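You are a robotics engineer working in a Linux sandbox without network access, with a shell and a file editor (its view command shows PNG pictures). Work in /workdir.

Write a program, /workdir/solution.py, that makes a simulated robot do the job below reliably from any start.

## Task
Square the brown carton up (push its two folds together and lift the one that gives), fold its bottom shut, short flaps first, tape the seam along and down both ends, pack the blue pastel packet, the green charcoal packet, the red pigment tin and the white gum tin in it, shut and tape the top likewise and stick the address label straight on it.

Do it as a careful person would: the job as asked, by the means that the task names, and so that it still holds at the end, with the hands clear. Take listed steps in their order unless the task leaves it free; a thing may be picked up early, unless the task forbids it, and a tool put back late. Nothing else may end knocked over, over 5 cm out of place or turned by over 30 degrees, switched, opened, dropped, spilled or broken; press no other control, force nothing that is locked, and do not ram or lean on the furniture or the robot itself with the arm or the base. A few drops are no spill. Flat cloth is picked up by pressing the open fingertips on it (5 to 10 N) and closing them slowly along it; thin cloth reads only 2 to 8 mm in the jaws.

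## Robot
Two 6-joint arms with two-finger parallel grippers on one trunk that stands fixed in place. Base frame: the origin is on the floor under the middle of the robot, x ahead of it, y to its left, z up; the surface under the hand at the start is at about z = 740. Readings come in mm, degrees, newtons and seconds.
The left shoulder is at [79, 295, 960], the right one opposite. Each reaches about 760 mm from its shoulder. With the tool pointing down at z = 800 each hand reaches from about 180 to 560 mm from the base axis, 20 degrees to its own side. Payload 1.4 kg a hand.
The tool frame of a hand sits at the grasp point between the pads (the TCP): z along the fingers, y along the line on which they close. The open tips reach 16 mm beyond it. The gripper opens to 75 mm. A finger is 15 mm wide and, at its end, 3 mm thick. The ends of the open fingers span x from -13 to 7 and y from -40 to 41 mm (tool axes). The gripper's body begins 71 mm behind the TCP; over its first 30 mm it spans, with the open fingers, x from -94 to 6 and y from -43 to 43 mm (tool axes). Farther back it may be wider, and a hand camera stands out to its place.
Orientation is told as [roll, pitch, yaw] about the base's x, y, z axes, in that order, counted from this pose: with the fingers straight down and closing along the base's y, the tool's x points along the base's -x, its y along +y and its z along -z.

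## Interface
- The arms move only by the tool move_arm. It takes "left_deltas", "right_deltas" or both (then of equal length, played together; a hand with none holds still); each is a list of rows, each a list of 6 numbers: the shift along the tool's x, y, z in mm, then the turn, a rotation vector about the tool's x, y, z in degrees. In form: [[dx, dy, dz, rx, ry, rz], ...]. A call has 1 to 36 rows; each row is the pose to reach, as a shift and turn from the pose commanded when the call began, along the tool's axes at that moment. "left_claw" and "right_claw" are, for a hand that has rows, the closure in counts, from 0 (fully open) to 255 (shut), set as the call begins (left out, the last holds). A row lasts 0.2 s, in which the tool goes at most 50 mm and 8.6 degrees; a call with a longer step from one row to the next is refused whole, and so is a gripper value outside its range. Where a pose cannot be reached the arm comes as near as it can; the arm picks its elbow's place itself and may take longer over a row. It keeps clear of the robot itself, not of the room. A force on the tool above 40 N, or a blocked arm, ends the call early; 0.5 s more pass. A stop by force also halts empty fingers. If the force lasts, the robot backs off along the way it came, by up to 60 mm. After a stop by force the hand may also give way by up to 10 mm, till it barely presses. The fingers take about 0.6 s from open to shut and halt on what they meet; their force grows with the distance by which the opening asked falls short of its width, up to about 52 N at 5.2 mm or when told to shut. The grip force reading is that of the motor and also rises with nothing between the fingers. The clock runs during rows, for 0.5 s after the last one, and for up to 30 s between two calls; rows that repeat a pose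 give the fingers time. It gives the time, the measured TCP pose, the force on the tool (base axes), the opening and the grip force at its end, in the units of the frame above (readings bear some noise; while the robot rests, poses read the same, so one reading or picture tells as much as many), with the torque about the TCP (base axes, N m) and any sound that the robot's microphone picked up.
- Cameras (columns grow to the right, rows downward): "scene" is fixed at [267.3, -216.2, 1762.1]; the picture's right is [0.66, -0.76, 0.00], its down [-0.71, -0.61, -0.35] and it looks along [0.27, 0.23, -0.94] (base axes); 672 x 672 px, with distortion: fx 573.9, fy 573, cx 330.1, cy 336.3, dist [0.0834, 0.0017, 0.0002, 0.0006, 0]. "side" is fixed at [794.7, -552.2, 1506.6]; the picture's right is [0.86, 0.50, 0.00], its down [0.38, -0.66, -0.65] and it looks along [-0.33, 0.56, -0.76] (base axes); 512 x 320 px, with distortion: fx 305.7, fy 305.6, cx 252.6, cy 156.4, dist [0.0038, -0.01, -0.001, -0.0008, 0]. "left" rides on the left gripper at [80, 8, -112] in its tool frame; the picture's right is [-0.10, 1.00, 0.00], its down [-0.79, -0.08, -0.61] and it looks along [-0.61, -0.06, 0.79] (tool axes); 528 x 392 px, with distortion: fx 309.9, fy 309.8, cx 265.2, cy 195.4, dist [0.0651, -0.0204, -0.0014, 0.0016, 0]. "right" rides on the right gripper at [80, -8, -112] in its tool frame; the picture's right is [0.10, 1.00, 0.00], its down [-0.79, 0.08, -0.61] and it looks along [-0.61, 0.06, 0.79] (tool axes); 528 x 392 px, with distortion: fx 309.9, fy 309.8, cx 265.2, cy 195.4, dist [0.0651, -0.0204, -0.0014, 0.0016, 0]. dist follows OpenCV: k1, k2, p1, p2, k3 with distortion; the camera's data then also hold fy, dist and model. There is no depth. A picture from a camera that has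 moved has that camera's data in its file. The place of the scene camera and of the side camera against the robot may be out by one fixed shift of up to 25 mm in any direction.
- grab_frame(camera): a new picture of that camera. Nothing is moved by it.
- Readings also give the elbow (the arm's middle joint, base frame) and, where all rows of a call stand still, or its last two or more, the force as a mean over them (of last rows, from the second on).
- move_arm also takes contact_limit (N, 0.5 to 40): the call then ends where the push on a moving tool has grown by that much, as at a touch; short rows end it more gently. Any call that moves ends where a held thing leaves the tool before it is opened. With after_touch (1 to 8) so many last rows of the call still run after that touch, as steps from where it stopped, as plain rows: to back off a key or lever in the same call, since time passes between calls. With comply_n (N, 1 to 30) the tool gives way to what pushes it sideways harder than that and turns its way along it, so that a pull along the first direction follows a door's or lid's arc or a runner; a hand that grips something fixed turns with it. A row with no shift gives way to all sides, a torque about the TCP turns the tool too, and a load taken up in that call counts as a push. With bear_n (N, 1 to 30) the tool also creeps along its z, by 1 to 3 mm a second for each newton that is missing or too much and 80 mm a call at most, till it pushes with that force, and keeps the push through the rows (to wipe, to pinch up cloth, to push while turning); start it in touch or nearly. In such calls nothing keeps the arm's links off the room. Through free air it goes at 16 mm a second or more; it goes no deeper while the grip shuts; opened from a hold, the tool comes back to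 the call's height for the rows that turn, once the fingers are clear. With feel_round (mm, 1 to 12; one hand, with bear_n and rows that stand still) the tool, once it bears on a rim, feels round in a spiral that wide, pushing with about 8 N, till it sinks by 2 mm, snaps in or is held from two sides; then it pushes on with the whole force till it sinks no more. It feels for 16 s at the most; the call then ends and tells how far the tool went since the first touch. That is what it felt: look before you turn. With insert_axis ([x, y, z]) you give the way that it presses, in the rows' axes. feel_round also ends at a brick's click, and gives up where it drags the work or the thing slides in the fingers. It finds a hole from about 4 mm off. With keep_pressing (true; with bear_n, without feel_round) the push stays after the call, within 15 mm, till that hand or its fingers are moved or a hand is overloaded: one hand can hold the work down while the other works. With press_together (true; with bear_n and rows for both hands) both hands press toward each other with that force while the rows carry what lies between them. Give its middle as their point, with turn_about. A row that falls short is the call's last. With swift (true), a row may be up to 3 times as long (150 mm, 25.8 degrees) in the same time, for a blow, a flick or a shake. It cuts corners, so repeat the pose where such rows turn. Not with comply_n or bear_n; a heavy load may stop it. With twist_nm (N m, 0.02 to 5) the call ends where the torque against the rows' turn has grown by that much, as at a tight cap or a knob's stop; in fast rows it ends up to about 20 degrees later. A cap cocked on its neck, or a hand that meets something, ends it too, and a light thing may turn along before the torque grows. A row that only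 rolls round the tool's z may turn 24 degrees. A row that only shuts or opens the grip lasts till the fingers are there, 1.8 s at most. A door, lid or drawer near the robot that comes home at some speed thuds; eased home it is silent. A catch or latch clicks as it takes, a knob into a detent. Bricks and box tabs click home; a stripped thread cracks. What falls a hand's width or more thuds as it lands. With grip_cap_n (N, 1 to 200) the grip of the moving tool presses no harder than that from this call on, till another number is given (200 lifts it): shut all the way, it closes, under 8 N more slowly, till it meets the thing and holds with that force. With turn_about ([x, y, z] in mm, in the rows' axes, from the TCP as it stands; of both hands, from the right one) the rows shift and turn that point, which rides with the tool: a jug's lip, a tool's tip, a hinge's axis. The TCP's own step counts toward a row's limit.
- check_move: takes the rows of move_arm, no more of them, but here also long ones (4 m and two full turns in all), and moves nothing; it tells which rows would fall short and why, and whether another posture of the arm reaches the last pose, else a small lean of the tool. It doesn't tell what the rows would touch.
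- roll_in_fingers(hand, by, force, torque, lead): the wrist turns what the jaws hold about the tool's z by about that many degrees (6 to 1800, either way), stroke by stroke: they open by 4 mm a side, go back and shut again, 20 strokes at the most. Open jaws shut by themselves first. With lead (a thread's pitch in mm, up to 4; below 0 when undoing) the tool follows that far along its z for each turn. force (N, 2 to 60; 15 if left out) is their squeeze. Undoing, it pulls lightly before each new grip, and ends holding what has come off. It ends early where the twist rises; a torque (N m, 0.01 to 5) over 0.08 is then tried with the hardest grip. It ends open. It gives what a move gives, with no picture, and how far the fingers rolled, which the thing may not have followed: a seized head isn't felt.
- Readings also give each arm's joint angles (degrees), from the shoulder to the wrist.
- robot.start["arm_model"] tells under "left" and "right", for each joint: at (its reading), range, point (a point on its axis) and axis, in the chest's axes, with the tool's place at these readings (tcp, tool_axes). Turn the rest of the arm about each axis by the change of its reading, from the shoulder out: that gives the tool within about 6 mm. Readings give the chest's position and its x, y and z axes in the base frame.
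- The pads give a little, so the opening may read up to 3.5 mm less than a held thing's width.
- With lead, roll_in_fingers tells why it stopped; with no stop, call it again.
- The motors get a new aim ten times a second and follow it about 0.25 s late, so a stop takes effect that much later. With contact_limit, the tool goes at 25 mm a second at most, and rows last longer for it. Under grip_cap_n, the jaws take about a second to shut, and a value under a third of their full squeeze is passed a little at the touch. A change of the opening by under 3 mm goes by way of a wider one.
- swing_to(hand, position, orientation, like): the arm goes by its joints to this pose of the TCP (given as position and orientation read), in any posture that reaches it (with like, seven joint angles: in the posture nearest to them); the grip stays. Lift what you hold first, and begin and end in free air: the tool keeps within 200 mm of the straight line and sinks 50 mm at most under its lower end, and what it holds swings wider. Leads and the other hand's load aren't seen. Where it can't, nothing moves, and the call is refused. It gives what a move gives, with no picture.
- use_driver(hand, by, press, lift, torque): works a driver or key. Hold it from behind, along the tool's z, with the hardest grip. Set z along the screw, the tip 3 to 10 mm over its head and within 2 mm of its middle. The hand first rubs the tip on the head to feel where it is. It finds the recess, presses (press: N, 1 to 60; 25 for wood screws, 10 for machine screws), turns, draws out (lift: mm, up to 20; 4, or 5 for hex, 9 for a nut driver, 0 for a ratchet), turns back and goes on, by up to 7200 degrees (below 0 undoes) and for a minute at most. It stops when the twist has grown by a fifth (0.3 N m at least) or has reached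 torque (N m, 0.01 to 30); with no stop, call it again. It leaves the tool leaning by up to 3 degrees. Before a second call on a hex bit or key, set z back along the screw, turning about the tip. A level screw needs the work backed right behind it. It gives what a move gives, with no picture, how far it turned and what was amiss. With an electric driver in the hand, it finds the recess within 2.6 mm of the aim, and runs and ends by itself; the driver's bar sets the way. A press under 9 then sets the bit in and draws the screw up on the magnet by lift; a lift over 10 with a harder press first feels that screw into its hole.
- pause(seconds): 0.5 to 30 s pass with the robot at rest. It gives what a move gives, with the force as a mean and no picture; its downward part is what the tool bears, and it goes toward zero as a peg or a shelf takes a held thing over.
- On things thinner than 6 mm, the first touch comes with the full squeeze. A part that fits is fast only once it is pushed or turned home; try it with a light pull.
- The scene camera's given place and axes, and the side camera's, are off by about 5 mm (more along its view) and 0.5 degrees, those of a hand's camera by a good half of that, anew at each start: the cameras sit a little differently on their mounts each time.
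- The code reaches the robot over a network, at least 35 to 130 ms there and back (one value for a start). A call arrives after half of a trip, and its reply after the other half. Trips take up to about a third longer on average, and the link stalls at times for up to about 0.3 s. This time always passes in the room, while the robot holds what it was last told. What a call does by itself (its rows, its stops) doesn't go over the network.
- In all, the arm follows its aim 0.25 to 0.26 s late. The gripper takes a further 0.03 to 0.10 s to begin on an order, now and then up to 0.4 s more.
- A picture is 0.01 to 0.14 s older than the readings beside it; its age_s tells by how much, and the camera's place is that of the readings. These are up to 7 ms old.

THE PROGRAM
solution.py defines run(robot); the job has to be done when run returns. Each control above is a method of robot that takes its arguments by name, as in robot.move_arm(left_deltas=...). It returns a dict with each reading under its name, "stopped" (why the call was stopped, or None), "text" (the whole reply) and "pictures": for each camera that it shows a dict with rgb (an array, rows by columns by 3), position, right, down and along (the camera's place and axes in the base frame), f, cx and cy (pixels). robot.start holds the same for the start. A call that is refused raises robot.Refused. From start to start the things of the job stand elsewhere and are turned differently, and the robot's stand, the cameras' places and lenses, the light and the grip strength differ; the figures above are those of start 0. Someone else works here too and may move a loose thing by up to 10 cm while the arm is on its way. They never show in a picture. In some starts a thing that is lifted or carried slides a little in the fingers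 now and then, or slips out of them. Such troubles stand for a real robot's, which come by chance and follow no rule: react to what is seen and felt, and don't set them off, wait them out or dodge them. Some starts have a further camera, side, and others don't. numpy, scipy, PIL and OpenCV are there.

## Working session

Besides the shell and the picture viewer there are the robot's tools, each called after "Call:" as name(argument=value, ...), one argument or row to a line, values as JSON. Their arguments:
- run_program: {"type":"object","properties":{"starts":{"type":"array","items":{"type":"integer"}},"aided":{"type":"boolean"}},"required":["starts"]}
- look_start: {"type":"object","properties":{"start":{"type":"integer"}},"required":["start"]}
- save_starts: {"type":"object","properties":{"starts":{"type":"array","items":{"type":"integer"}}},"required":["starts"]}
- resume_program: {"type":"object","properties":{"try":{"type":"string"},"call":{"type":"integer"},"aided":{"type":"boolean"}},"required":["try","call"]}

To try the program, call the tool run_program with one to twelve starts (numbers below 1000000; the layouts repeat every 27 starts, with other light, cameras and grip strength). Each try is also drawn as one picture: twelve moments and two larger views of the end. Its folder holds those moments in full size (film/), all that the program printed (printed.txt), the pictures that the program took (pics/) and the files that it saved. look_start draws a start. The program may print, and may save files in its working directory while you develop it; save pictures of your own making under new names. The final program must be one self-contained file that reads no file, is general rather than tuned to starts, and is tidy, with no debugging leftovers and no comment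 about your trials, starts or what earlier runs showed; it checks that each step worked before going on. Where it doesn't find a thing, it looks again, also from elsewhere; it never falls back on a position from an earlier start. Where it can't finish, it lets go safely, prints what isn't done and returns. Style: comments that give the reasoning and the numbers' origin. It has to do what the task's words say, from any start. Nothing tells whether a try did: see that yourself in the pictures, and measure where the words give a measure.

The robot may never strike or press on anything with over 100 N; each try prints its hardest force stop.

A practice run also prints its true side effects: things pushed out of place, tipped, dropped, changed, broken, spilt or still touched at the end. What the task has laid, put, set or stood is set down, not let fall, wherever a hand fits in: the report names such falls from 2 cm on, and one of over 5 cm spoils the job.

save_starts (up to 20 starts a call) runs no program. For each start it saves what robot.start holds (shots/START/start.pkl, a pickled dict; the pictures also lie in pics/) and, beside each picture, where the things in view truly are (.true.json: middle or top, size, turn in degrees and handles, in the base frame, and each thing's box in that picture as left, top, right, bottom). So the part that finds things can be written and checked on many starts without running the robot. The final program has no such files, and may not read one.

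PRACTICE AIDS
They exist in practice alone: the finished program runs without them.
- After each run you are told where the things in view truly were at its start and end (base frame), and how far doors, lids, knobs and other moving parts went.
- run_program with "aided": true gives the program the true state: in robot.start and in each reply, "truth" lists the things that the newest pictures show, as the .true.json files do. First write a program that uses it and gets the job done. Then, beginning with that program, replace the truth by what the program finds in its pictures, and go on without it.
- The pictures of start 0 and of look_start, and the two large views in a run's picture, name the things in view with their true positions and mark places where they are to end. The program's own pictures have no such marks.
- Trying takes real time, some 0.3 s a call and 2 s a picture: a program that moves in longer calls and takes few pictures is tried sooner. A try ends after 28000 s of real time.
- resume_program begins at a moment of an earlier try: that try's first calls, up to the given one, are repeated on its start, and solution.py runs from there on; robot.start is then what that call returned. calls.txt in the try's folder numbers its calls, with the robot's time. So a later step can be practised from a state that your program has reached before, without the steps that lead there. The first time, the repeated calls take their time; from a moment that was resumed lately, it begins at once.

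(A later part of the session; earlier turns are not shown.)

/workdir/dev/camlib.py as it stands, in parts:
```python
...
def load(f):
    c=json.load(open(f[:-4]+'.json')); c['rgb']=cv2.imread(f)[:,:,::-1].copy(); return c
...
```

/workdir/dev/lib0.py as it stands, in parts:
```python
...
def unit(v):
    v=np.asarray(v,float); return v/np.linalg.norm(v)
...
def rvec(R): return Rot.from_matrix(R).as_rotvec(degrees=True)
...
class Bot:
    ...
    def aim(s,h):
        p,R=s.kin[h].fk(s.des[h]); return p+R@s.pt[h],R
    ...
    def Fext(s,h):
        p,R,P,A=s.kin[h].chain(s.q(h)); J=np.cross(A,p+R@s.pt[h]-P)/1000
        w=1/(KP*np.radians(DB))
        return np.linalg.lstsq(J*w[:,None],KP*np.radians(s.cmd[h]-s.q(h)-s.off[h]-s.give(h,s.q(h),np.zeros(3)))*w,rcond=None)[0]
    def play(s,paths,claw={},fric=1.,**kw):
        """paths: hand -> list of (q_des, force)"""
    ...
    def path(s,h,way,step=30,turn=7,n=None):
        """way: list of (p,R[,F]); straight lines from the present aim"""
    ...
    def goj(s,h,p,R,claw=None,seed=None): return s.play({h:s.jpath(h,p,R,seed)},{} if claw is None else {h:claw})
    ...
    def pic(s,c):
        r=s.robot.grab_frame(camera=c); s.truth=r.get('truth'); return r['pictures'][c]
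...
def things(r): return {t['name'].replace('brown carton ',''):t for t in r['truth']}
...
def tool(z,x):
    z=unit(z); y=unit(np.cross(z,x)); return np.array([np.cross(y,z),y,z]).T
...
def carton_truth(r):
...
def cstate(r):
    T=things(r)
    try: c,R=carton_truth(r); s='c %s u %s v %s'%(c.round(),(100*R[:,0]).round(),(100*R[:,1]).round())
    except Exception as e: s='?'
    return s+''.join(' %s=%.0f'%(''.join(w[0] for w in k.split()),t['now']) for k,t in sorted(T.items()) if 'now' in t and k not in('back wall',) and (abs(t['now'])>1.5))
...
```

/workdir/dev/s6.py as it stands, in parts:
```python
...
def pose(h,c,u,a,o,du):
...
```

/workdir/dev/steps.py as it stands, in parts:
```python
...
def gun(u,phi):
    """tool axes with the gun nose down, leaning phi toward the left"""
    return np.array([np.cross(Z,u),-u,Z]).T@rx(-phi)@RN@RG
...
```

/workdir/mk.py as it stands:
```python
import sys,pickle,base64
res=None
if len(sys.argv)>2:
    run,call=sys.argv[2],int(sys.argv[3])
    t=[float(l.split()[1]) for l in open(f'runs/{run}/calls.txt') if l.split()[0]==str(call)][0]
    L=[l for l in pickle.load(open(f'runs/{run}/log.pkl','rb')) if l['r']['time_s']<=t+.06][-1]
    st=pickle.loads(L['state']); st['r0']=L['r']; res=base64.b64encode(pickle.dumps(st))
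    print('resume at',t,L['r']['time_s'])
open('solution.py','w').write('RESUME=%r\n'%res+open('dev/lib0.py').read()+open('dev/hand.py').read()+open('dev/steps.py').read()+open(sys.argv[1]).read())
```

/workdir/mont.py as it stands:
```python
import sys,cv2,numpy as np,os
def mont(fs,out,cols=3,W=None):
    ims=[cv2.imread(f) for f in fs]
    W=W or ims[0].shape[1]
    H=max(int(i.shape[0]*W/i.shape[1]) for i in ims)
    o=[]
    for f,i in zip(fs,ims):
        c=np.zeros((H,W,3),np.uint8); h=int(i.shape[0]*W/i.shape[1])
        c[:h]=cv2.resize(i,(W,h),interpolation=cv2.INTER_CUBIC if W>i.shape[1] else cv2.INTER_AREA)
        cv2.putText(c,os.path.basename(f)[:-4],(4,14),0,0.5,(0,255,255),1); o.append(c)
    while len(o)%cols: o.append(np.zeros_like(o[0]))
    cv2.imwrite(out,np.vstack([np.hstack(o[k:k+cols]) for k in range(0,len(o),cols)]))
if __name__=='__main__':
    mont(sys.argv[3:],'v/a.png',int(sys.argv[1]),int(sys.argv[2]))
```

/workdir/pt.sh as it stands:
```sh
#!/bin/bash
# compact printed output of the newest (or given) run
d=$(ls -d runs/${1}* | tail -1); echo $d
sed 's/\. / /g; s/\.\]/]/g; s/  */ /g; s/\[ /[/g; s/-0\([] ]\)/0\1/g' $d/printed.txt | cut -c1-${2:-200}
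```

```bash
cd /workdir; ./pt.sh 027 200 | head -8; p=runs/027_start6/pics; python3 mont.py 3 528 $p/*_left.png 
```

```text
runs/027_start6
dict_keys(['stopped', 'time_s', 'left_position', 'left_orientation', 'left_ft_force', 'left_moment', 'left_opening', 'left_gripper_force', 'left_joint angles', 'left_elbow', 'right_position', 'right_o
near t194 l[378 -17 927] e[-3 4 -3] F[3 -2 -14] r[573 -162 879] e[-5 -2 -8] F[2 2 1] c [446 -70 876] u [81 -58 0] v [0 0 -100] bbf=82 fbf=91 ftf=3 lbf=98 lw=91 rbf=99
 ([651.0, -220.0, 992.0], [], None, None) [9.7 -2.2 -2.4]
touch t196 l[378 -17 927] e[-3 4 -3] F[3 -2 -14] r[553 -146 880] e[-5 -1 -7] F[1 3 0] c [446 -70 876] u [81 -58 0] v [0 0 -100] bbf=82 fbf=91 ftf=3 lbf=98 lw=91 rbf=99
 ([631.0, -204.0, 993.0], [], None, None) [9.1 -2 -4.1]
press t197 l[378 -17 927] e[-3 4 -3] F[3 -2 -14] r[551 -144 880] e[-7 1 -6] F[-3 5 0] c [446 -70 876] u [81 -58 0] v [0 0 -100] bbf=82 fbf=91 ftf=3 lbf=98 lw=91 rbf=99
 ([631.0, -204.0, 994.0], [], None, None) [10.6 -3.7 -2.8]
```

View /workdir/v/a.png

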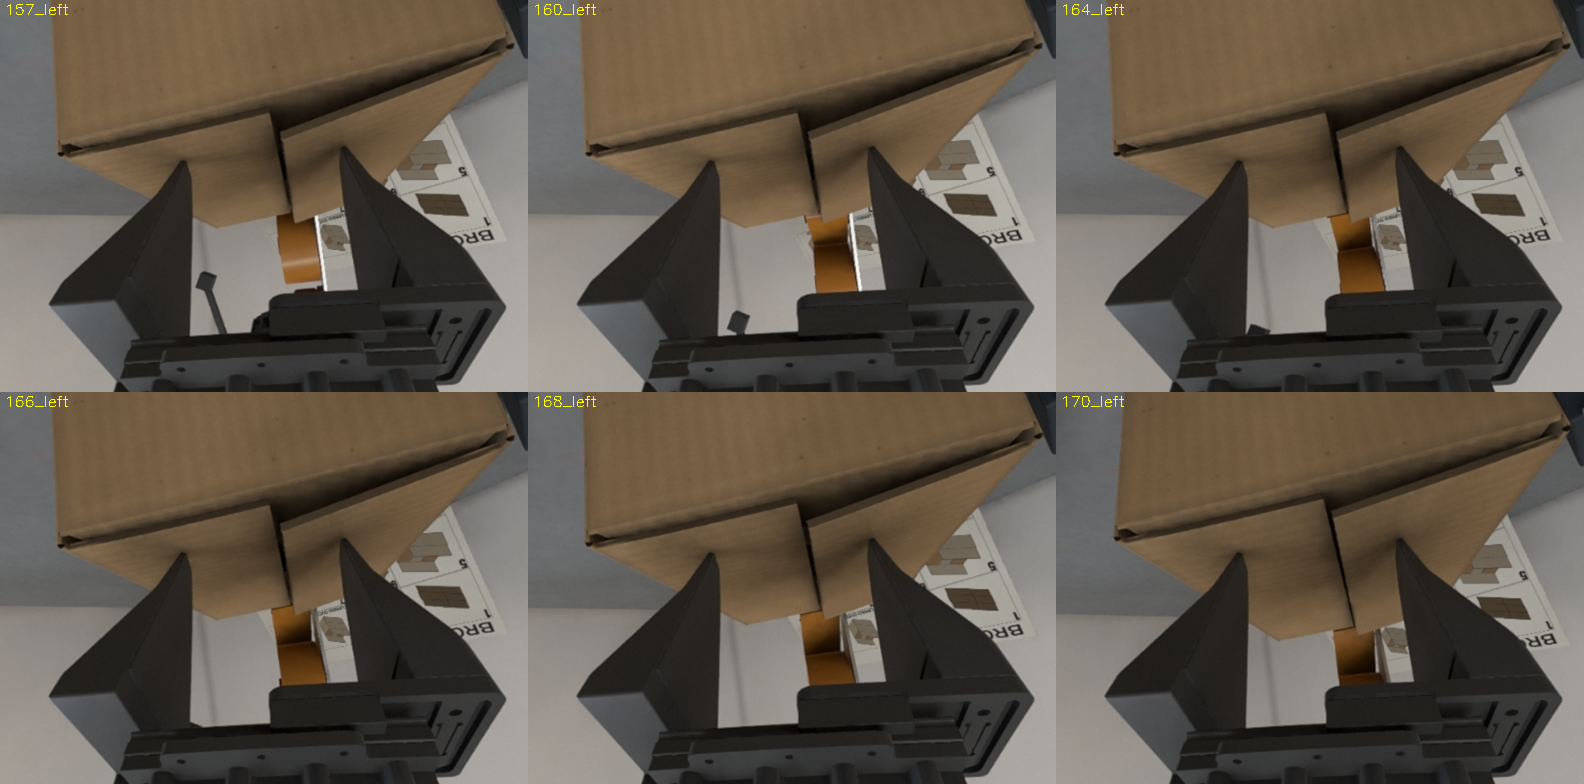

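```bash
cd /workdir; cat > dev/e14.py <<'E'
def frame(b):
    b.pic('side'); b.r['truth']=b.truth
    c,R=carton_truth(b.r); u=R[:,0].copy(); u[2]=0
    return c,unit(u)
def gun_truth(b):
    g=things(b.r)['red tape gun']; cc=np.array(g['centre']); d=unit(np.array(g['handles'][0])-cc)
    Rr=b.pose('right')[1]@RG.T
    n=Rr[:,2].copy(); n[2]=0; n=unit(n)*np.sin(np.radians(g['tilt']))+Z*np.cos(np.radians(g['tilt']))
    R=Rot.align_vectors([d,n],[unit([-93.4,-17,0]),Z],weights=[10,1])[0].as_matrix()
    return cc+R@[141.5,-50.5,0],R,rvec(Rr.T@R)
def main(b):
    c,u=frame(b); f=np.cross(Z,u); h='right'; B=np.array([u,f,Z])
    def go(du,dz,phi,F,tag,n=4,pic=False,df=0):
        e=gun_truth(b)[0]-b.pose(h)[0]
        b.play({h:b.path(h,[(c+du*u+dz*Z+df*f-e,gun(u,phi),F)],n=n)})
        p,R,w=gun_truth(b); T=things(b.r)
        print(tag,'t',b.r['time_s'],'roller',B@(p-c),'true-read',B@(p-b.pose(h)[0]),'rot',w,'F',B@b.Fext(h),cstate(b.r),[T[k] for k in T if 'tape' in k and k!='red tape gun'],[l for l in b.r['text'].split('\n') if 'ound' in l])
        if pic: b.pic('left')
    go(160,10,-20,0*u,'near')
    go(135.5,10,-20,-1*u,'touch')
    go(135.5,10,-20,-5*u,'press')
    go(135.5,30,-20,-5*u+2*Z,'up1')
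    go(135.5,52,-15,-4*u+2*Z,'up2')
    go(135.5,75,-10,-2*u+2*Z,'up3',pic=True)
    go(125,82,-10,-1*u+1*Z,'over',pic=True)
    go(105,75,-5,-1*u,'top',pic=True)
    go(105,65,-5,-1*u-5*Z,'top0',pic=True)
    go(80,65,0,-3*u-7*Z,'top1')
    go(40,65,0,-3*u-7*Z,'top2',pic=True)
    go(0,65,0,-3*u-7*Z,'top3',pic=True); b.pic('side')
E
python3 mk.py dev/e14.py 026_start6 117
```

```text
resume at 192.5 192.0
```

Call:
resume_program(
  try="026_start6",
  call=117,
  aided=true,
)

```text
start 6: the program ran to its end; ended at 213 s after 20 calls; force stops 0; side effects: parcel front bottom is still touched; parcel gun is still touched; picture: runs/028_start6/film.png
truly, at the start (base frame, mm): brown carton middle [455.0, -65.0, 742.0], turned -90.0 degrees; blue pastel packet middle [427.0, 185.0, 752.0], turned 106.0 degrees; brown carton inside top [410.0, -65.0, 828.0], turned -90.0 degrees; green charcoal packet middle [335.0, 150.0, 751.0], turned -94.0 degrees; red pigment tin middle [531.0, 276.0, 761.0], turned -90.0 degrees; white gum tin middle [603.0, 266.0, 758.0], turned -108.0 degrees; address label middle [620.0, 155.0, 815.0], turned -90.0 degrees; brown carton left bottom flap middle [365.0, -30.0, 749.0], turned to 0.0 degrees (shut 90.0, open 0.0); brown carton front bottom flap middle [361.0, -65.0, 742.0], turned to 0.0 degrees (shut 90.0, open 0.0); brown carton back bottom flap middle [361.0, -235.0, 752.0], turned to 0.0 degrees (shut 90.0, open 0.0); brown carton left wall middle [455.0, -30.0, 749.0], turned to 2.0 degrees (shut 90.0, open 0.0); brown carton right bottom flap middle [365.0, -270.0, 745.0], turned to -0.0 degrees (shut 90.0, open 0.0); brown carton back wall middle [455.0, -235.0, 752.0], turned to 178.0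 degrees (shut 90.0, open 0.0); label feeder middle [646.0, 155.0, 777.0], turned -90.0 degrees; brown carton right wall middle [455.0, -270.0, 745.0], turned to 2.0 degrees (shut 90.0, open 0.0); brown carton left top flap middle [545.0, -30.0, 749.0], turned to 0.0 degrees (shut 90.0, open 0.0)
truly, at the end (base frame, mm): brown carton middle [395.0, -142.0, 876.0], turned -36.0 degrees; blue pastel packet middle [427.0, 185.0, 752.0], turned 106.0 degrees; brown carton inside top [445.0, -72.0, 921.0], turned -36.0 degrees; green charcoal packet middle [335.0, 150.0, 751.0], turned -94.0 degrees; red pigment tin middle [531.0, 276.0, 761.0], turned -90.0 degrees; white gum tin middle [603.0, 266.0, 758.0], turned -108.0 degrees; address label middle [620.0, 155.0, 815.0], turned -90.0 degrees; brown carton left bottom flap middle [380.0, -24.0, 917.0], turned to 98.1 degrees (shut 90.0, open 0.0); brown carton left wall middle [345.0, 0.0, 876.0], turned to 90.9 degrees (shut 90.0, open 0.0); red tape gun middle [455.0, -95.0, 1080.0], turned 91.0 degrees; brown carton front bottom flap middle [420.0, -107.0, 926.0], turned to 90.6 degrees (shut 90.0, open 0.0); brown carton back bottom flap middle [468.0, -35.0, 928.0], turned to 89.1 degrees (shut 90.0, open 0.0); brown carton back wall middle [494.0, 0.0, 876.0], turned to 89.1 degrees (shut 90.0, open 0.0); brown carton left top flap middle [346.0, 0.0, 786.0], turned to 0.7 degrees (shut 90.0, open 0.0); brown carton right bottom flap middle [508.0, -118.0, 917.0], turned to 98.7 degrees (shut 90.0, open 0.0); brown carton front top flap middle [396.0, -140.0, 783.0], turned to 4.0 degrees (shut 90.0, open 0.0)
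truly, parts that move: brown carton left bottom flap turns from 90 (shut) to 0 (open) degrees: 0 at the start, 0 to 98.2 on the way, 98.1 at the end; brown carton front bottom flap turns from 90 (shut) to 0 (open) degrees: 0 at the start, 0 to 90.7 on the way, 90.6 at the end; brown carton back bottom flap turns from 90 (shut) to 0 (open) degrees: 0 at the start, 0 to 89.1 on the way, 89.1 at the end; brown carton left wall turns from 90 (shut) to 0 (open) degrees: 2 at the start, 2 to 90.9 on the way, 90.9 at the end; brown carton right bottom flap turns from 90 (shut) to 0 (open) degrees: -0 at the start, -0 to 98.7 on the way, 98.7 at the end; brown carton back wall turns from 90 (shut) to 0 (open) degrees: 178 at the start, 89.1 to 178 on the way, 89.1 at the end; brown carton right wall turns from 90 (shut) to 0 (open) degrees: 2 at the start, 2 to 2 on the way, 2 at the end; brown carton left top flap turns from 90 (shut) to 0 (open) degrees: 0 at the start, 0 to 0.7 on the way, 0.7 at the end
ue-read [ 3.7  7.7 -3.5] rot [-1.8  5.1  3.2] F [0.1 3.1 0.6] c [446. -70. 876.] u [ 81. -58.   0.] v [   0.    0. -100.] bbf=82 fbf=91 ftf=3 lbf=98 lw=91 rbf=99 [] []
touch t 195.6 roller [136.2  -4.1   3.7] true-read [ 4.4  5.7 -3. ] rot [-1.7  4.5  3.3] F [-1.4  2.1 -0.2] c [446. -70. 876.] u [ 81. -58.   0.] v [   0.    0. -100.] bbf=82 fbf=91 ftf=3 lbf=98 lw=91 rbf=99 [] []
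press t 197.0 roller [135.6  -3.6   3.7] true-read [ 7.4  4.9 -3. ] rot [-1.7  4.6  3.8] F [-5.4  2.5 -1. ] c [445. -70. 876.] u [ 81. -58.   0.] v [   0.    0. -100.] bbf=82 fbf=91 ftf=3 lbf=98 lw=91 rbf=99 [] []
up1 t 198.7 roller [135.9   0.3  26.3] true-read [ 8.5  6.9 -4.9] rot [-1.7  5.   4.1] F [-5.6  1.6  1.3] c [445. -70. 876.] u [ 81. -58.  -0.] v [   0.    0. -100.] bbf=82 fbf=91 ftf=3 lbf=98 lw=91 rbf=99 [] []
up2 t 200.4 roller [126.3   2.9  64.3] true-read [ 6.5  7.3 -2.7] rot [-1.2  4.7  3.6] F [-4.   0.7 -3.2] c [445. -70. 876.] u [ 81. -58.  -0.] v [   0.    0. -100.] bbf=82 fbf=91 ftf=3 lbf=98 lw=91 rbf=99 [] []
up3 t 202.1 roller [103.3  -1.7  78.2] true-read [ 2.8  7.3 -1.6] rot [-1.1  4.4  2.9] F [-0.1  0.3 -0.4] c [445. -70. 876.] u [ 81. -58.  -0.] v [  -0.    0. -100.] bbf=82 fbf=91 ftf=3 lbf=98 lw=91 rbf=99 [] []
over t 203.7 roller [108.3  -0.7  81.5] true-read [ 5.5  8.1 -2.6] rot [-1.   4.5  3.6] F [-0.4  1.3 -1.9] c [445. -70. 876.] u [ 81. -58.  -0.] v [  -0.    0. -100.] bbf=82 fbf=91 ftf=3 lbf=98 lw=91 rbf=99 [] []
top t 205.3 roller [86.6 -0.9 76. ] true-read [ 3.2 11.2  0.2] rot [-0.7  5.3  3. ] F [ 0.1  3.4 -3.5] c [445. -70. 876.] u [ 81. -58.  -0.] v [  -0.    0. -100.] bbf=82 fbf=91 ftf=3 lbf=98 lw=91 rbf=99 [] []
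top0 t 207.2 roller [85.7 -3.4 64.6] true-read [ 0.1 11.9  1.2] rot [-0.6  4.9  2.6] F [ 0.3  0.2 -4.7] c [445. -71. 876.] u [ 81. -58.  -0.] v [   0.    0. -100.] bbf=89 fbf=91 ftf=3 lbf=98 lw=91 rbf=99 [] []
top1 t 208.8 roller [47.6 -4.9 64.7] true-read [ 3.1 12.6  2.4] rot [-0.4  5.4  3.2] F [-1.   1.7 -9.7] c [445. -71. 876.] u [ 81. -58.  -0.] v [   0.    0. -100.] bbf=89 fbf=91 ftf=4 lbf=98 lw=91 rbf=99 [] []
top2 t 210.7 roller [ 4.6 -3.1 64.2] true-read [ 2.9 15.3  1.4] rot [-0.6  5.9  3.2] F [-1.5  2.2 -9.6] c [444. -71. 876.] u [ 81. -58.  -0.] v [   0.    0. -100.] bbf=89 fbf=91 ftf=4 lbf=98 lw=91 rbf=99 [] []
top3 t 212.2 roller [-34.4  -7.3  64.7] true-read [ 2.2 14.3  1.8] rot [-0.4  5.3  3.1] F [ -1.6   2.6 -10. ] c [444. -71. 876.] u [ 81. -58.  -0.] v [   0.    0. -100.] bbf=89 fbf=91 ftf=4 lbf=98 lw=91 rbf=99 [] []
```

```bash
cd /workdir; ./pt.sh 028 250; p=runs/028_start6/pics; python3 mont.py 3 528 $p/*_left.png 
```

```text
runs/028_start6
near t 194.1 roller [150.1 -5.3 0.1] true-read [3.7 7.7 -3.5] rot [-1.8 5.1 3.2] F [0.1 3.1 0.6] c [446 -70 876] u [81 -58 0] v [0 0 -100] bbf=82 fbf=91 ftf=3 lbf=98 lw=91 rbf=99 [] []
touch t 195.6 roller [136.2 -4.1 3.7] true-read [4.4 5.7 -3 ] rot [-1.7 4.5 3.3] F [-1.4 2.1 -0.2] c [446 -70 876] u [81 -58 0] v [0 0 -100] bbf=82 fbf=91 ftf=3 lbf=98 lw=91 rbf=99 [] []
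press t 197.0 roller [135.6 -3.6 3.7] true-read [7.4 4.9 -3 ] rot [-1.7 4.6 3.8] F [-5.4 2.5 -1 ] c [445 -70 876] u [81 -58 0] v [0 0 -100] bbf=82 fbf=91 ftf=3 lbf=98 lw=91 rbf=99 [] []
up1 t 198.7 roller [135.9 0.3 26.3] true-read [8.5 6.9 -4.9] rot [-1.7 5 4.1] F [-5.6 1.6 1.3] c [445 -70 876] u [81 -58 0] v [0 0 -100] bbf=82 fbf=91 ftf=3 lbf=98 lw=91 rbf=99 [] []
up2 t 200.4 roller [126.3 2.9 64.3] true-read [6.5 7.3 -2.7] rot [-1.2 4.7 3.6] F [-4 0.7 -3.2] c [445 -70 876] u [81 -58 0] v [0 0 -100] bbf=82 fbf=91 ftf=3 lbf=98 lw=91 rbf=99 [] []
up3 t 202.1 roller [103.3 -1.7 78.2] true-read [2.8 7.3 -1.6] rot [-1.1 4.4 2.9] F [-0.1 0.3 -0.4] c [445 -70 876] u [81 -58 0] v [0 0 -100] bbf=82 fbf=91 ftf=3 lbf=98 lw=91 rbf=99 [] []
over t 203.7 roller [108.3 -0.7 81.5] true-read [5.5 8.1 -2.6] rot [-1 4.5 3.6] F [-0.4 1.3 -1.9] c [445 -70 876] u [81 -58 0] v [0 0 -100] bbf=82 fbf=91 ftf=3 lbf=98 lw=91 rbf=99 [] []
top t 205.3 roller [86.6 -0.9 76 ] true-read [3.2 11.2 0.2] rot [-0.7 5.3 3 ] F [0.1 3.4 -3.5] c [445 -70 876] u [81 -58 0] v [0 0 -100] bbf=82 fbf=91 ftf=3 lbf=98 lw=91 rbf=99 [] []
top0 t 207.2 roller [85.7 -3.4 64.6] true-read [0.1 11.9 1.2] rot [-0.6 4.9 2.6] F [0.3 0.2 -4.7] c [445 -71 876] u [81 -58 0] v [0 0 -100] bbf=89 fbf=91 ftf=3 lbf=98 lw=91 rbf=99 [] []
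top1 t 208.8 roller [47.6 -4.9 64.7] true-read [3.1 12.6 2.4] rot [-0.4 5.4 3.2] F [-1 1.7 -9.7] c [445 -71 876] u [81 -58 0] v [0 0 -100] bbf=89 fbf=91 ftf=4 lbf=98 lw=91 rbf=99 [] []
top2 t 210.7 roller [4.6 -3.1 64.2] true-read [2.9 15.3 1.4] rot [-0.6 5.9 3.2] F [-1.5 2.2 -9.6] c [444 -71 876] u [81 -58 0] v [0 0 -100] bbf=89 fbf=91 ftf=4 lbf=98 lw=91 rbf=99 [] []
top3 t 212.2 roller [-34.4 -7.3 64.7] true-read [2.2 14.3 1.8] rot [-0.4 5.3 3.1] F [-1.6 2.6 -10 ] c [444 -71 876] u [81 -58 0] v [0 0 -100] bbf=89 fbf=91 ftf=4 lbf=98 lw=91 rbf=99 [] []
```

View /workdir/v/a.png

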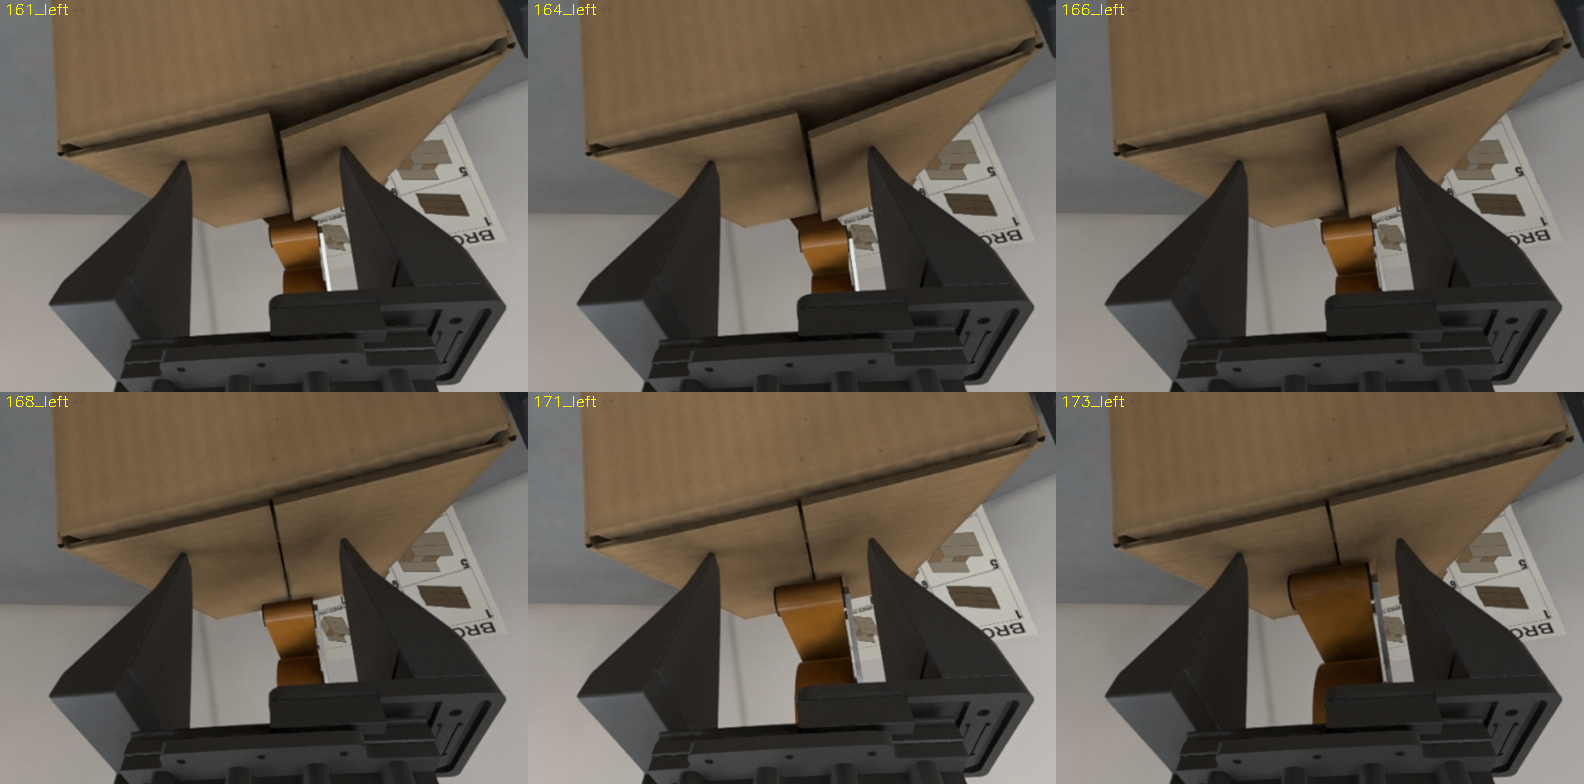

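```bash
cd /workdir; p=runs/028_start6/pics; python3 -c "
import cv2,numpy as np,glob
fs=sorted(glob.glob('$p/*_left.png'))[:4]
o=[cv2.resize(cv2.imread(f)[180:300,220:380],None,fx=4,fy=4,interpolation=cv2.INTER_CUBIC) for f in fs]
s=cv2.imread(sorted(glob.glob('$p/*_side.png'))[-1])[60:240,150:390]
s=cv2.resize(s,(640,480),interpolation=cv2.INTER_CUBIC)
cv2.imwrite('v/a.png',np.vstack([np.hstack(o[:2]),np.hstack([o[2],s])]))
"; tail -2 runs/028_start6/calls.txt
```

```text
136 212.4 s grab_frame
137 212.6 s grab_frame
```

View /workdir/v/a.png

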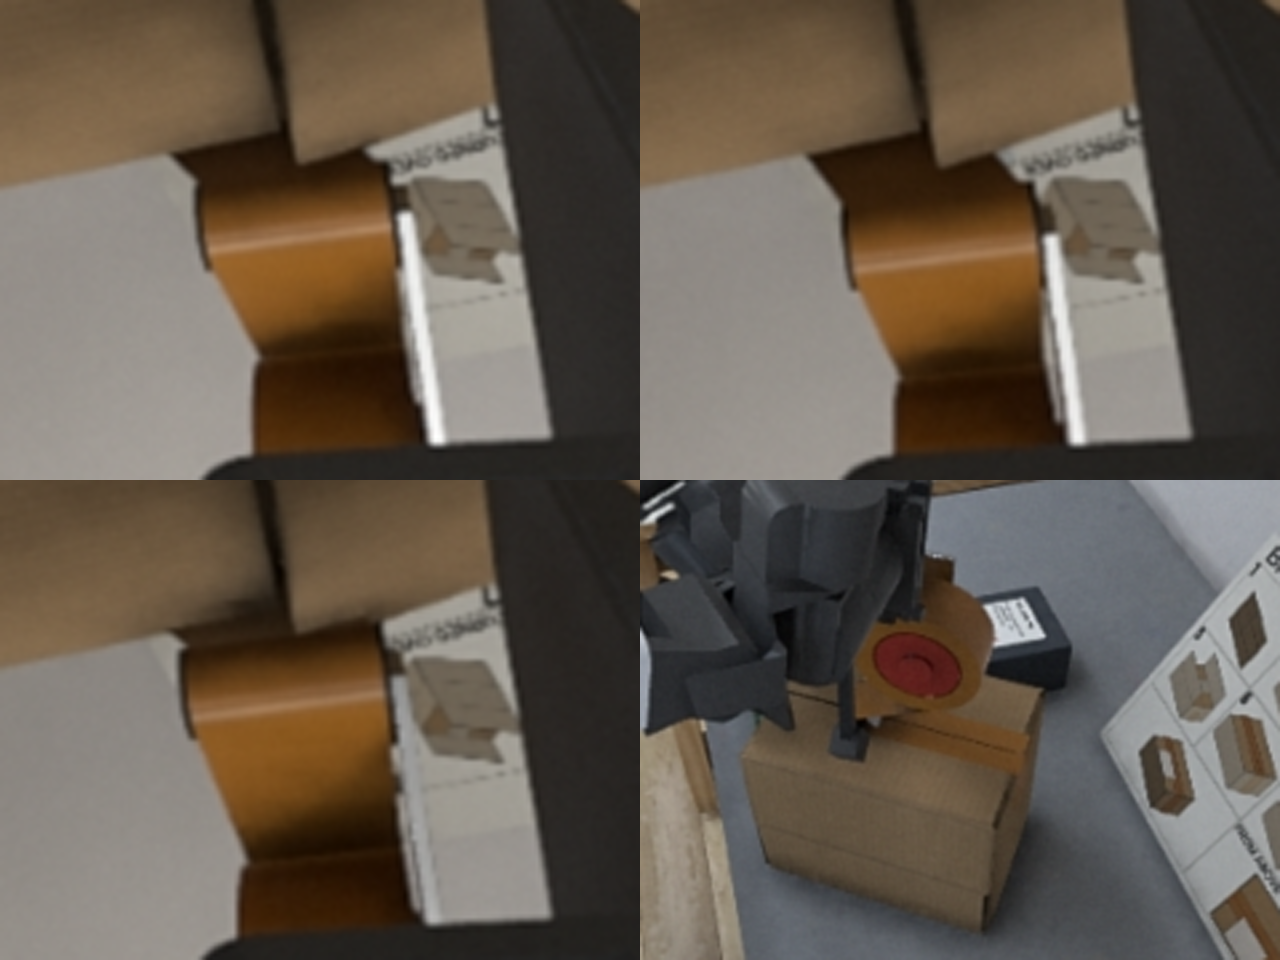

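```bash
cd /workdir
python3 - <<'E'
s=open('dev/e14.py').read()
i=s.index('def main')
open('dev/tr.py','w').write(s[:i])
s=open('mk.py').read().replace("open('dev/steps.py').read()","open('dev/steps.py').read()+open('dev/tr.py').read()")
open('mk.py','w').write(s)
E
cat > dev/e15.py <<'E'
def main(b):
    c,u=frame(b); f=np.cross(Z,u); h='right'; B=np.array([u,f,Z])
    p,R=b.aim('left'); b.go('left',p+25*Z-30*u,R)
    cam=np.array([400,330,900.]); 
    b.go('left',np.array([330,170,950.]),R)
    z=unit(np.array([-.15,-.6,-.8])); R=tool(z,Y)
    b.goj('left',np.array([400,230,860.]),R); b.pic('left')
    def go(du,dz,phi,F,tag,n=4,pic=False,df=0):
        e=gun_truth(b)[0]-b.pose(h)[0] if 'red tape gun' in things(b.r) else 0
        b.play({h:b.path(h,[(c+du*u+dz*Z+df*f-e,gun(u,phi),F)],n=n)})
        if pic: b.pic('left')
        p,R,w=gun_truth(b); T=things(b.r)
        print(tag,'t',b.r['time_s'],'roller',B@(p-c),'true-read',B@(p-b.pose(h)[0]),'rot',w,'F',B@b.Fext(h),cstate(b.r),[T[k] for k in T if 'tape' in k and k!='red tape gun'],[l for l in b.r['text'].split('\n') if 'ound' in l or 'hear' in l])
    go(-75,65,15,-5*Z,'top4',n=6)
    go(-105,65,35,-4*Z,'top5',pic=True,n=6)
    go(-135,68,50,0*Z,'off',pic=True,n=6)
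    go(-145,45,62,0*Z,'down1',pic=True)
    go(-143,20,68,0*Z,'down2',pic=True)
    go(-138,0,68,0*Z,'down3',pic=True)
    go(-138,0,45,0*Z,'tilt1',pic=True)
    go(-146,-3,25,0*Z,'tilt2',pic=True)
    go(-152,-12,10,0*Z,'tilt3',pic=True)
    go(-175,-12,10,0*Z,'away',pic=True)
E
python3 mk.py dev/e15.py 028_start6 137
```

```text
resume at 212.6 212.2
```

Call:
resume_program(
  try="028_start6",
  call=137,
  aided=true,
)

```text
start 6: the program ran to its end; ended at 238 s after 24 calls; force stops 0; side effects: parcel gun is still touched; picture: runs/029_start6/film.png
truly, at the start (base frame, mm): brown carton middle [455.0, -65.0, 742.0], turned -90.0 degrees; blue pastel packet middle [427.0, 185.0, 752.0], turned 106.0 degrees; brown carton inside top [410.0, -65.0, 828.0], turned -90.0 degrees; green charcoal packet middle [335.0, 150.0, 751.0], turned -94.0 degrees; red pigment tin middle [531.0, 276.0, 761.0], turned -90.0 degrees; white gum tin middle [603.0, 266.0, 758.0], turned -108.0 degrees; address label middle [620.0, 155.0, 815.0], turned -90.0 degrees; brown carton left bottom flap middle [365.0, -30.0, 749.0], turned to 0.0 degrees (shut 90.0, open 0.0); brown carton front bottom flap middle [361.0, -65.0, 742.0], turned to 0.0 degrees (shut 90.0, open 0.0); brown carton back bottom flap middle [361.0, -235.0, 752.0], turned to 0.0 degrees (shut 90.0, open 0.0); brown carton left wall middle [455.0, -30.0, 749.0], turned to 2.0 degrees (shut 90.0, open 0.0); brown carton right bottom flap middle [365.0, -270.0, 745.0], turned to -0.0 degrees (shut 90.0, open 0.0); brown carton back wall middle [455.0, -235.0, 752.0], turned to 178.0 degrees (shut 90.0, open 0.0); label feeder middle [646.0, 155.0, 777.0], turned -90.0 degrees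; brown carton right wall middle [455.0, -270.0, 745.0], turned to 2.0 degrees (shut 90.0, open 0.0); brown carton left top flap middle [545.0, -30.0, 749.0], turned to 0.0 degrees (shut 90.0, open 0.0)
truly, at the end (base frame, mm): brown carton middle [429.0, -158.0, 876.0], turned -34.0 degrees; blue pastel packet middle [427.0, 185.0, 752.0], turned 106.0 degrees; brown carton inside top [478.0, -86.0, 921.0], turned -34.0 degrees; green charcoal packet middle [335.0, 150.0, 751.0], turned -94.0 degrees; red pigment tin middle [531.0, 276.0, 761.0], turned -90.0 degrees; white gum tin middle [603.0, 266.0, 758.0], turned -108.0 degrees; address label middle [620.0, 155.0, 815.0], turned -90.0 degrees; red tape gun middle [309.0, 4.0, 999.0], turned -18.0 degrees; brown carton left bottom flap middle [411.0, -41.0, 917.0], turned to 98.0 degrees (shut 90.0, open 0.0); brown carton left wall middle [375.0, -17.0, 876.0], turned to 90.9 degrees (shut 90.0, open 0.0); brown carton front bottom flap middle [453.0, -122.0, 927.0], turned to 90.6 degrees (shut 90.0, open 0.0); brown carton back bottom flap middle [500.0, -48.0, 928.0], turned to 89.1 degrees (shut 90.0, open 0.0); brown carton left top flap middle [376.0, -18.0, 787.0], turned to 0.7 degrees (shut 90.0, open 0.0); label feeder middle [646.0, 155.0, 777.0], turned -90.0 degrees; brown carton back wall middle [524.0, -12.0, 876.0], turned to 89.1 degrees (shut 90.0, open 0.0); brown carton back top flap middle [523.0, -13.0, 783.0], turned to 1.4 degrees (shut 90.0, open 0.0)
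truly, parts that move: brown carton left bottom flap turns from 90 (shut) to 0 (open) degrees: 0 at the start, 0 to 98.2 on the way, 98 at the end; brown carton front bottom flap turns from 90 (shut) to 0 (open) degrees: 0 at the start, 0 to 90.7 on the way, 90.6 at the end; brown carton back bottom flap turns from 90 (shut) to 0 (open) degrees: 0 at the start, 0 to 89.1 on the way, 89.1 at the end; brown carton left wall turns from 90 (shut) to 0 (open) degrees: 2 at the start, 2 to 90.9 on the way, 90.9 at the end; brown carton right bottom flap turns from 90 (shut) to 0 (open) degrees: -0 at the start, -0 to 98.7 on the way, 98.7 at the end; brown carton back wall turns from 90 (shut) to 0 (open) degrees: 178 at the start, 89.1 to 178 on the way, 89.1 at the end; brown carton right wall turns from 90 (shut) to 0 (open) degrees: 2 at the start, 2 to 90.9 on the way, 90.9 at the end; brown carton left top flap turns from 90 (shut) to 0 (open) degrees: 0 at the start, 0 to 0.7 on the way, 0.7 at the end
top4 t 222.1 roller [-83.8   3.3  65.2] true-read [ 0.8 22.1  4.3] rot [1.  6.4 2.7] F [ 1.5  4.6 -9.1] c [445. -69. 876.] u [ 81. -58.  -0.] v [  -0.    0. -100.] bbf=89 fbf=91 lbf=98 lw=91 [] ['heard: rip']
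top5 t 224.0 roller [-104.3    3.1   65.2] true-read [ 0.8 22.9  6. ] rot [1.9 6.  2.3] F [-1.5 -3.1 -0.6] c [445. -68. 876.] u [ 81. -58.  -0.] v [  -0.    0. -100.] bbf=89 fbf=91 lbf=98 lw=91 [] ['heard: rip']
off t 226.1 roller [-140.8    0.1   56.8] true-read [-3.5 25.   3.2] rot [1.9 6.3 1.4] F [-1.9 -2.4  4.1] c [446. -68. 876.] u [ 81. -58.  -0.] v [  -0.    0. -100.] bbf=89 fbf=91 lbf=98 lw=91 [] []
down1 t 227.8 roller [-143.6   -5.    38.8] true-read [-0.6 21.4  5.3] rot [1.5 5.1 1.9] F [-1.8 -1.6  3.5] c [446. -68. 876.] u [ 81. -58.  -0.] v [  -0.    0. -100.] bbf=89 fbf=91 lbf=98 lw=91 [] []
down2 t 229.4 roller [-142.3   -0.9   13.5] true-read [-0.2 21.8  5.5] rot [1.3 5.3 1.5] F [-2.5 -2.   3.3] c [446. -68. 876.] u [ 81. -58.  -0.] v [  -0.    0. -100.] bbf=89 fbf=91 lbf=98 lw=91 [] []
down3 t 231.1 roller [-141.5   -0.2   -2.6] true-read [-1.6 21.3  6.1] rot [1.2 5.6 1.5] F [1.8 2.1 0.1] c [446. -68. 876.] u [ 81. -58.  -0.] v [  -0.    0. -100.] bbf=89 fbf=91 lbf=98 lw=91 [] []
tilt1 t 232.8 roller [-137.     5.2    8.2] true-read [-3.2 21.7  4.5] rot [2.  6.  1.2] F [ 0.4  0.7 -2.9] c [446. -69. 876.] u [ 81. -58.  -0.] v [  -0.    0. -100.] bbf=89 fbf=91 lbf=98 lw=91 [] []
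tilt2 t 234.4 roller [-141.5    2.    -2.3] true-read [-2.9 22.1  3.2] rot [1.4 6.2 1.6] F [-1.  -1.2  0. ] c [452. -71. 876.] u [ 82. -57.  -0.] v [  -0.    0. -100.] bbf=89 fbf=91 lbf=98 lw=91 [] ['heard: snap']
tilt3 t 236.0 roller [-148.5   -1.3  -15.8] true-read [-0.3 19.4  1.3] rot [0.7 5.7 2.6] F [-0.7 -2.7  3.2] c [476. -85. 876.] u [ 83. -55.  -0.] v [  -0.    0. -100.] bbf=89 fbf=91 lbf=98 lw=91 [] []
away t 237.7 roller [-176.1   -6.7  -25.8] true-read [ 0.3 20.1  0.3] rot [0.6 5.9 2.2] F [-0.4 -6.5  7.7] c [476. -85. 876.] u [ 83. -55.  -0.] v [  -0.    0. -100.] bbf=89 fbf=91 lbf=98 lw=91 [] []
```

```bash
cd /workdir; ./pt.sh 029 250; p=runs/029_start6/pics; python3 mont.py 3 528 $p/*_left.png 
```

```text
runs/029_start6
top4 t 222.1 roller [-83.8 3.3 65.2] true-read [0.8 22.1 4.3] rot [1 6.4 2.7] F [1.5 4.6 -9.1] c [445 -69 876] u [81 -58 0] v [0 0 -100] bbf=89 fbf=91 lbf=98 lw=91 [] ['heard: rip']
top5 t 224.0 roller [-104.3 3.1 65.2] true-read [0.8 22.9 6 ] rot [1.9 6 2.3] F [-1.5 -3.1 -0.6] c [445 -68 876] u [81 -58 0] v [0 0 -100] bbf=89 fbf=91 lbf=98 lw=91 [] ['heard: rip']
off t 226.1 roller [-140.8 0.1 56.8] true-read [-3.5 25 3.2] rot [1.9 6.3 1.4] F [-1.9 -2.4 4.1] c [446 -68 876] u [81 -58 0] v [0 0 -100] bbf=89 fbf=91 lbf=98 lw=91 [] []
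down1 t 227.8 roller [-143.6 -5 38.8] true-read [-0.6 21.4 5.3] rot [1.5 5.1 1.9] F [-1.8 -1.6 3.5] c [446 -68 876] u [81 -58 0] v [0 0 -100] bbf=89 fbf=91 lbf=98 lw=91 [] []
down2 t 229.4 roller [-142.3 -0.9 13.5] true-read [-0.2 21.8 5.5] rot [1.3 5.3 1.5] F [-2.5 -2 3.3] c [446 -68 876] u [81 -58 0] v [0 0 -100] bbf=89 fbf=91 lbf=98 lw=91 [] []
down3 t 231.1 roller [-141.5 -0.2 -2.6] true-read [-1.6 21.3 6.1] rot [1.2 5.6 1.5] F [1.8 2.1 0.1] c [446 -68 876] u [81 -58 0] v [0 0 -100] bbf=89 fbf=91 lbf=98 lw=91 [] []
tilt1 t 232.8 roller [-137 5.2 8.2] true-read [-3.2 21.7 4.5] rot [2 6 1.2] F [0.4 0.7 -2.9] c [446 -69 876] u [81 -58 0] v [0 0 -100] bbf=89 fbf=91 lbf=98 lw=91 [] []
tilt2 t 234.4 roller [-141.5 2 -2.3] true-read [-2.9 22.1 3.2] rot [1.4 6.2 1.6] F [-1 -1.2 0 ] c [452 -71 876] u [82 -57 0] v [0 0 -100] bbf=89 fbf=91 lbf=98 lw=91 [] ['heard: snap']
tilt3 t 236.0 roller [-148.5 -1.3 -15.8] true-read [-0.3 19.4 1.3] rot [0.7 5.7 2.6] F [-0.7 -2.7 3.2] c [476 -85 876] u [83 -55 0] v [0 0 -100] bbf=89 fbf=91 lbf=98 lw=91 [] []
away t 237.7 roller [-176.1 -6.7 -25.8] true-read [0.3 20.1 0.3] rot [0.6 5.9 2.2] F [-0.4 -6.5 7.7] c [476 -85 876] u [83 -55 0] v [0 0 -100] bbf=89 fbf=91 lbf=98 lw=91 [] []
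```

View /workdir/v/a.png

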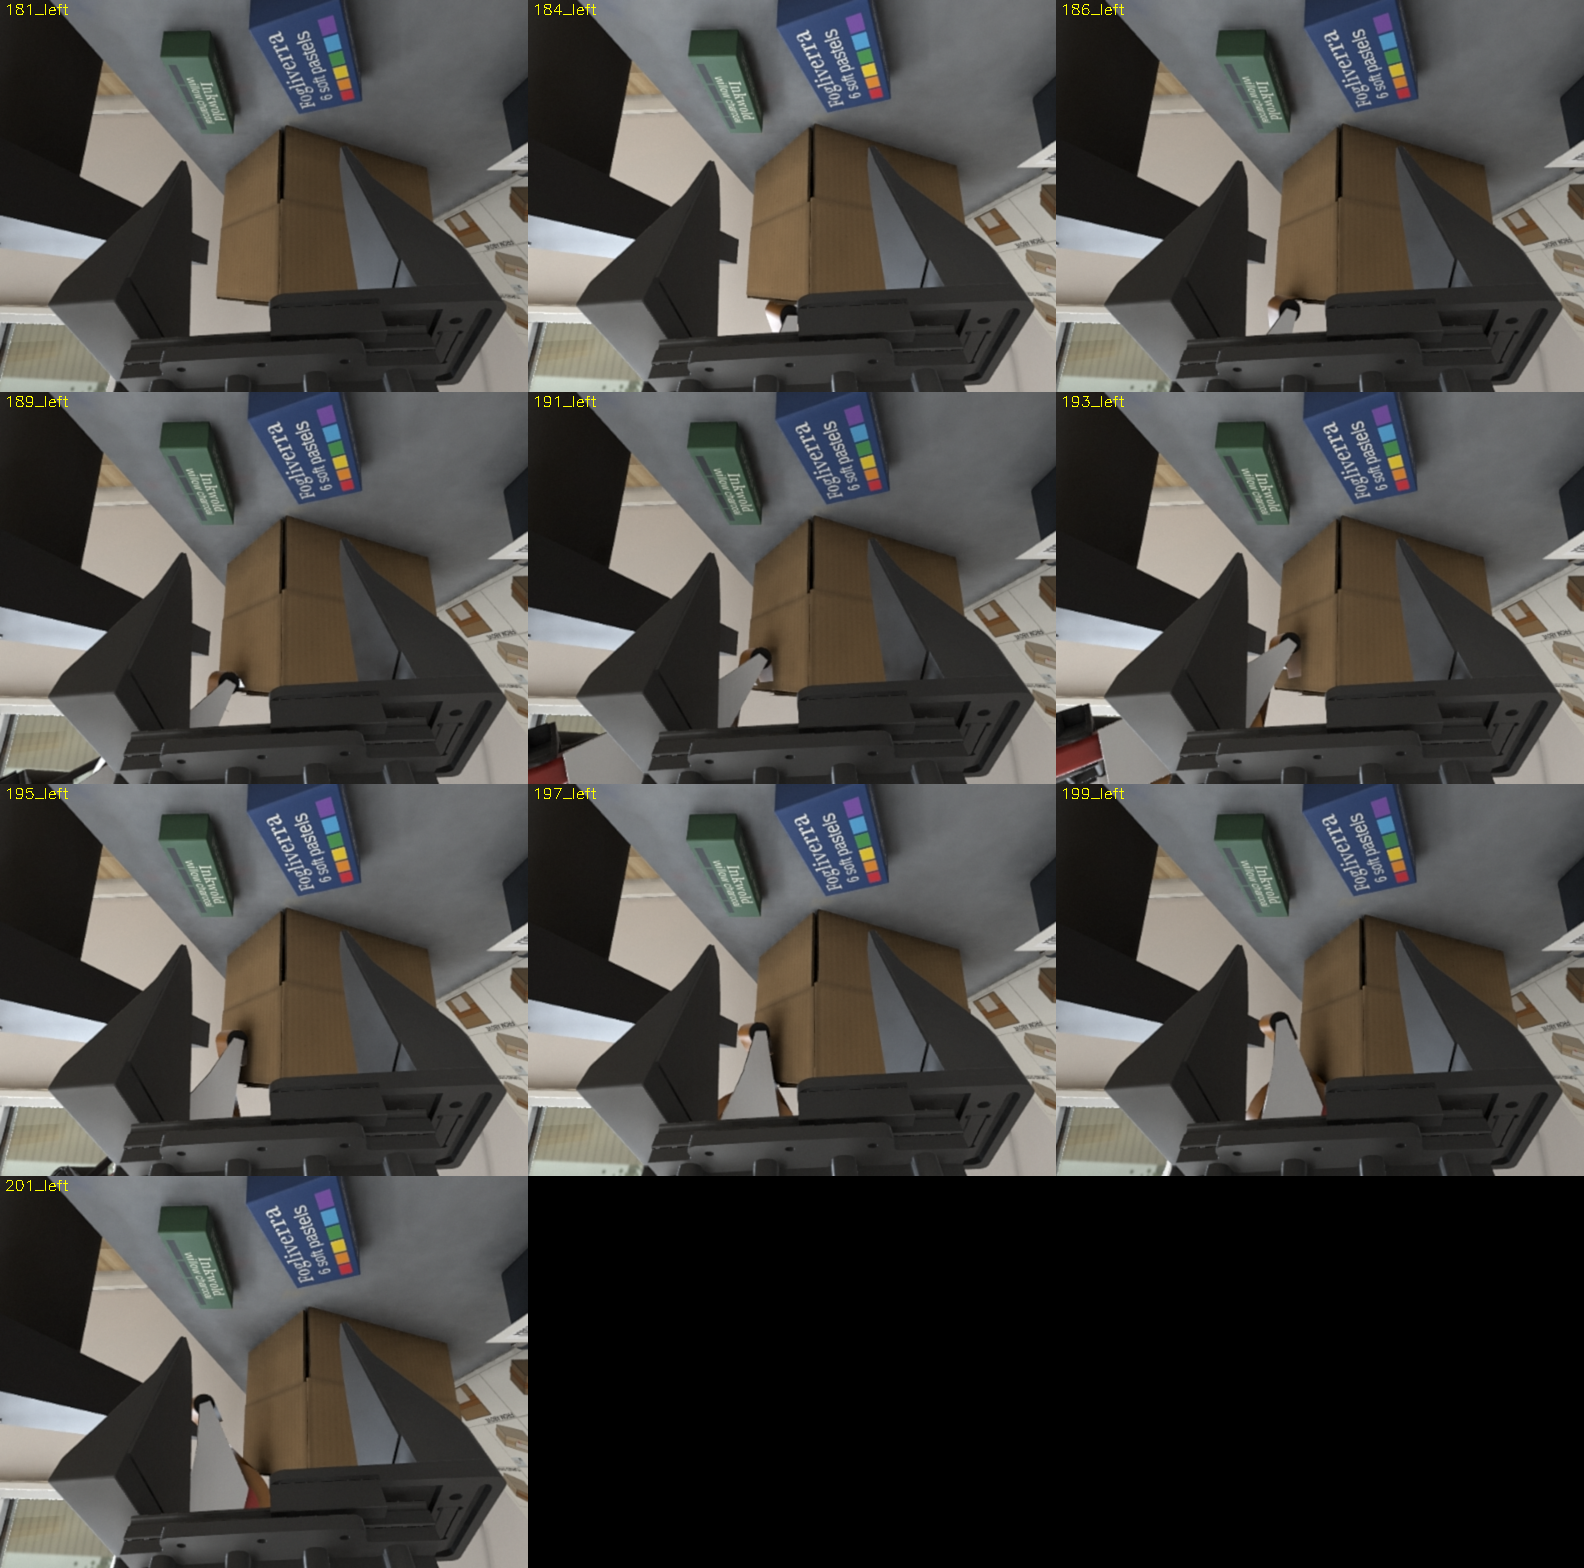

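```bash
cd /workdir; p=runs/029_start6/pics; python3 -c "
import cv2,numpy as np,glob
fs=['$p/%d_left.png'%i for i in (186,191,193,195,199,201)]
o=[cv2.resize(cv2.imread(f)[200:335,180:315],None,fx=4,fy=4,interpolation=cv2.INTER_CUBIC) for f in fs]
o=[np.clip(i*1.5,0,255).astype('u1') for i in o]
cv2.imwrite('v/a.png',np.vstack([np.hstack(o[:3]),np.hstack(o[3:])]))
"; tail -2 runs/029_start6/calls.txt; python3 - <<'E'
import pickle
for r in('027','028','029'):
  L=pickle.load(open(f'/workdir/runs/{r}_start6/log.pkl','rb'))
  print([(l['r']['time_s'],l['r'].get('heard')) for l in L])
E
```

```text
160 237.7 s move_arm
161 237.9 s grab_frame
[(192.5, None), (194.1, None), (195.6, None), (197.0, None), (198.6, 'rip'), (200.1, None), (201.8, None), (203.2, 'rip'), (205.0, None), (206.8, None), (208.6, None)]
[(192.5, None), (194.1, None), (195.6, None), (197.0, 'rip'), (198.7, 'rip'), (200.4, 'rip'), (202.1, None), (203.7, None), (205.3, None), (207.2, 'rip'), (208.8, 'rip'), (210.7, 'rip'), (212.2, 'rip')]
[(212.6, 'rip'), (214.1, None), (215.9, None), (220.0, None), (222.1, 'rip'), (224.0, 'rip'), (226.1, None), (227.8, None), (229.4, None), (231.1, None), (232.8, None), (234.4, 'snap'), (236.0, None), (237.7, None)]
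```

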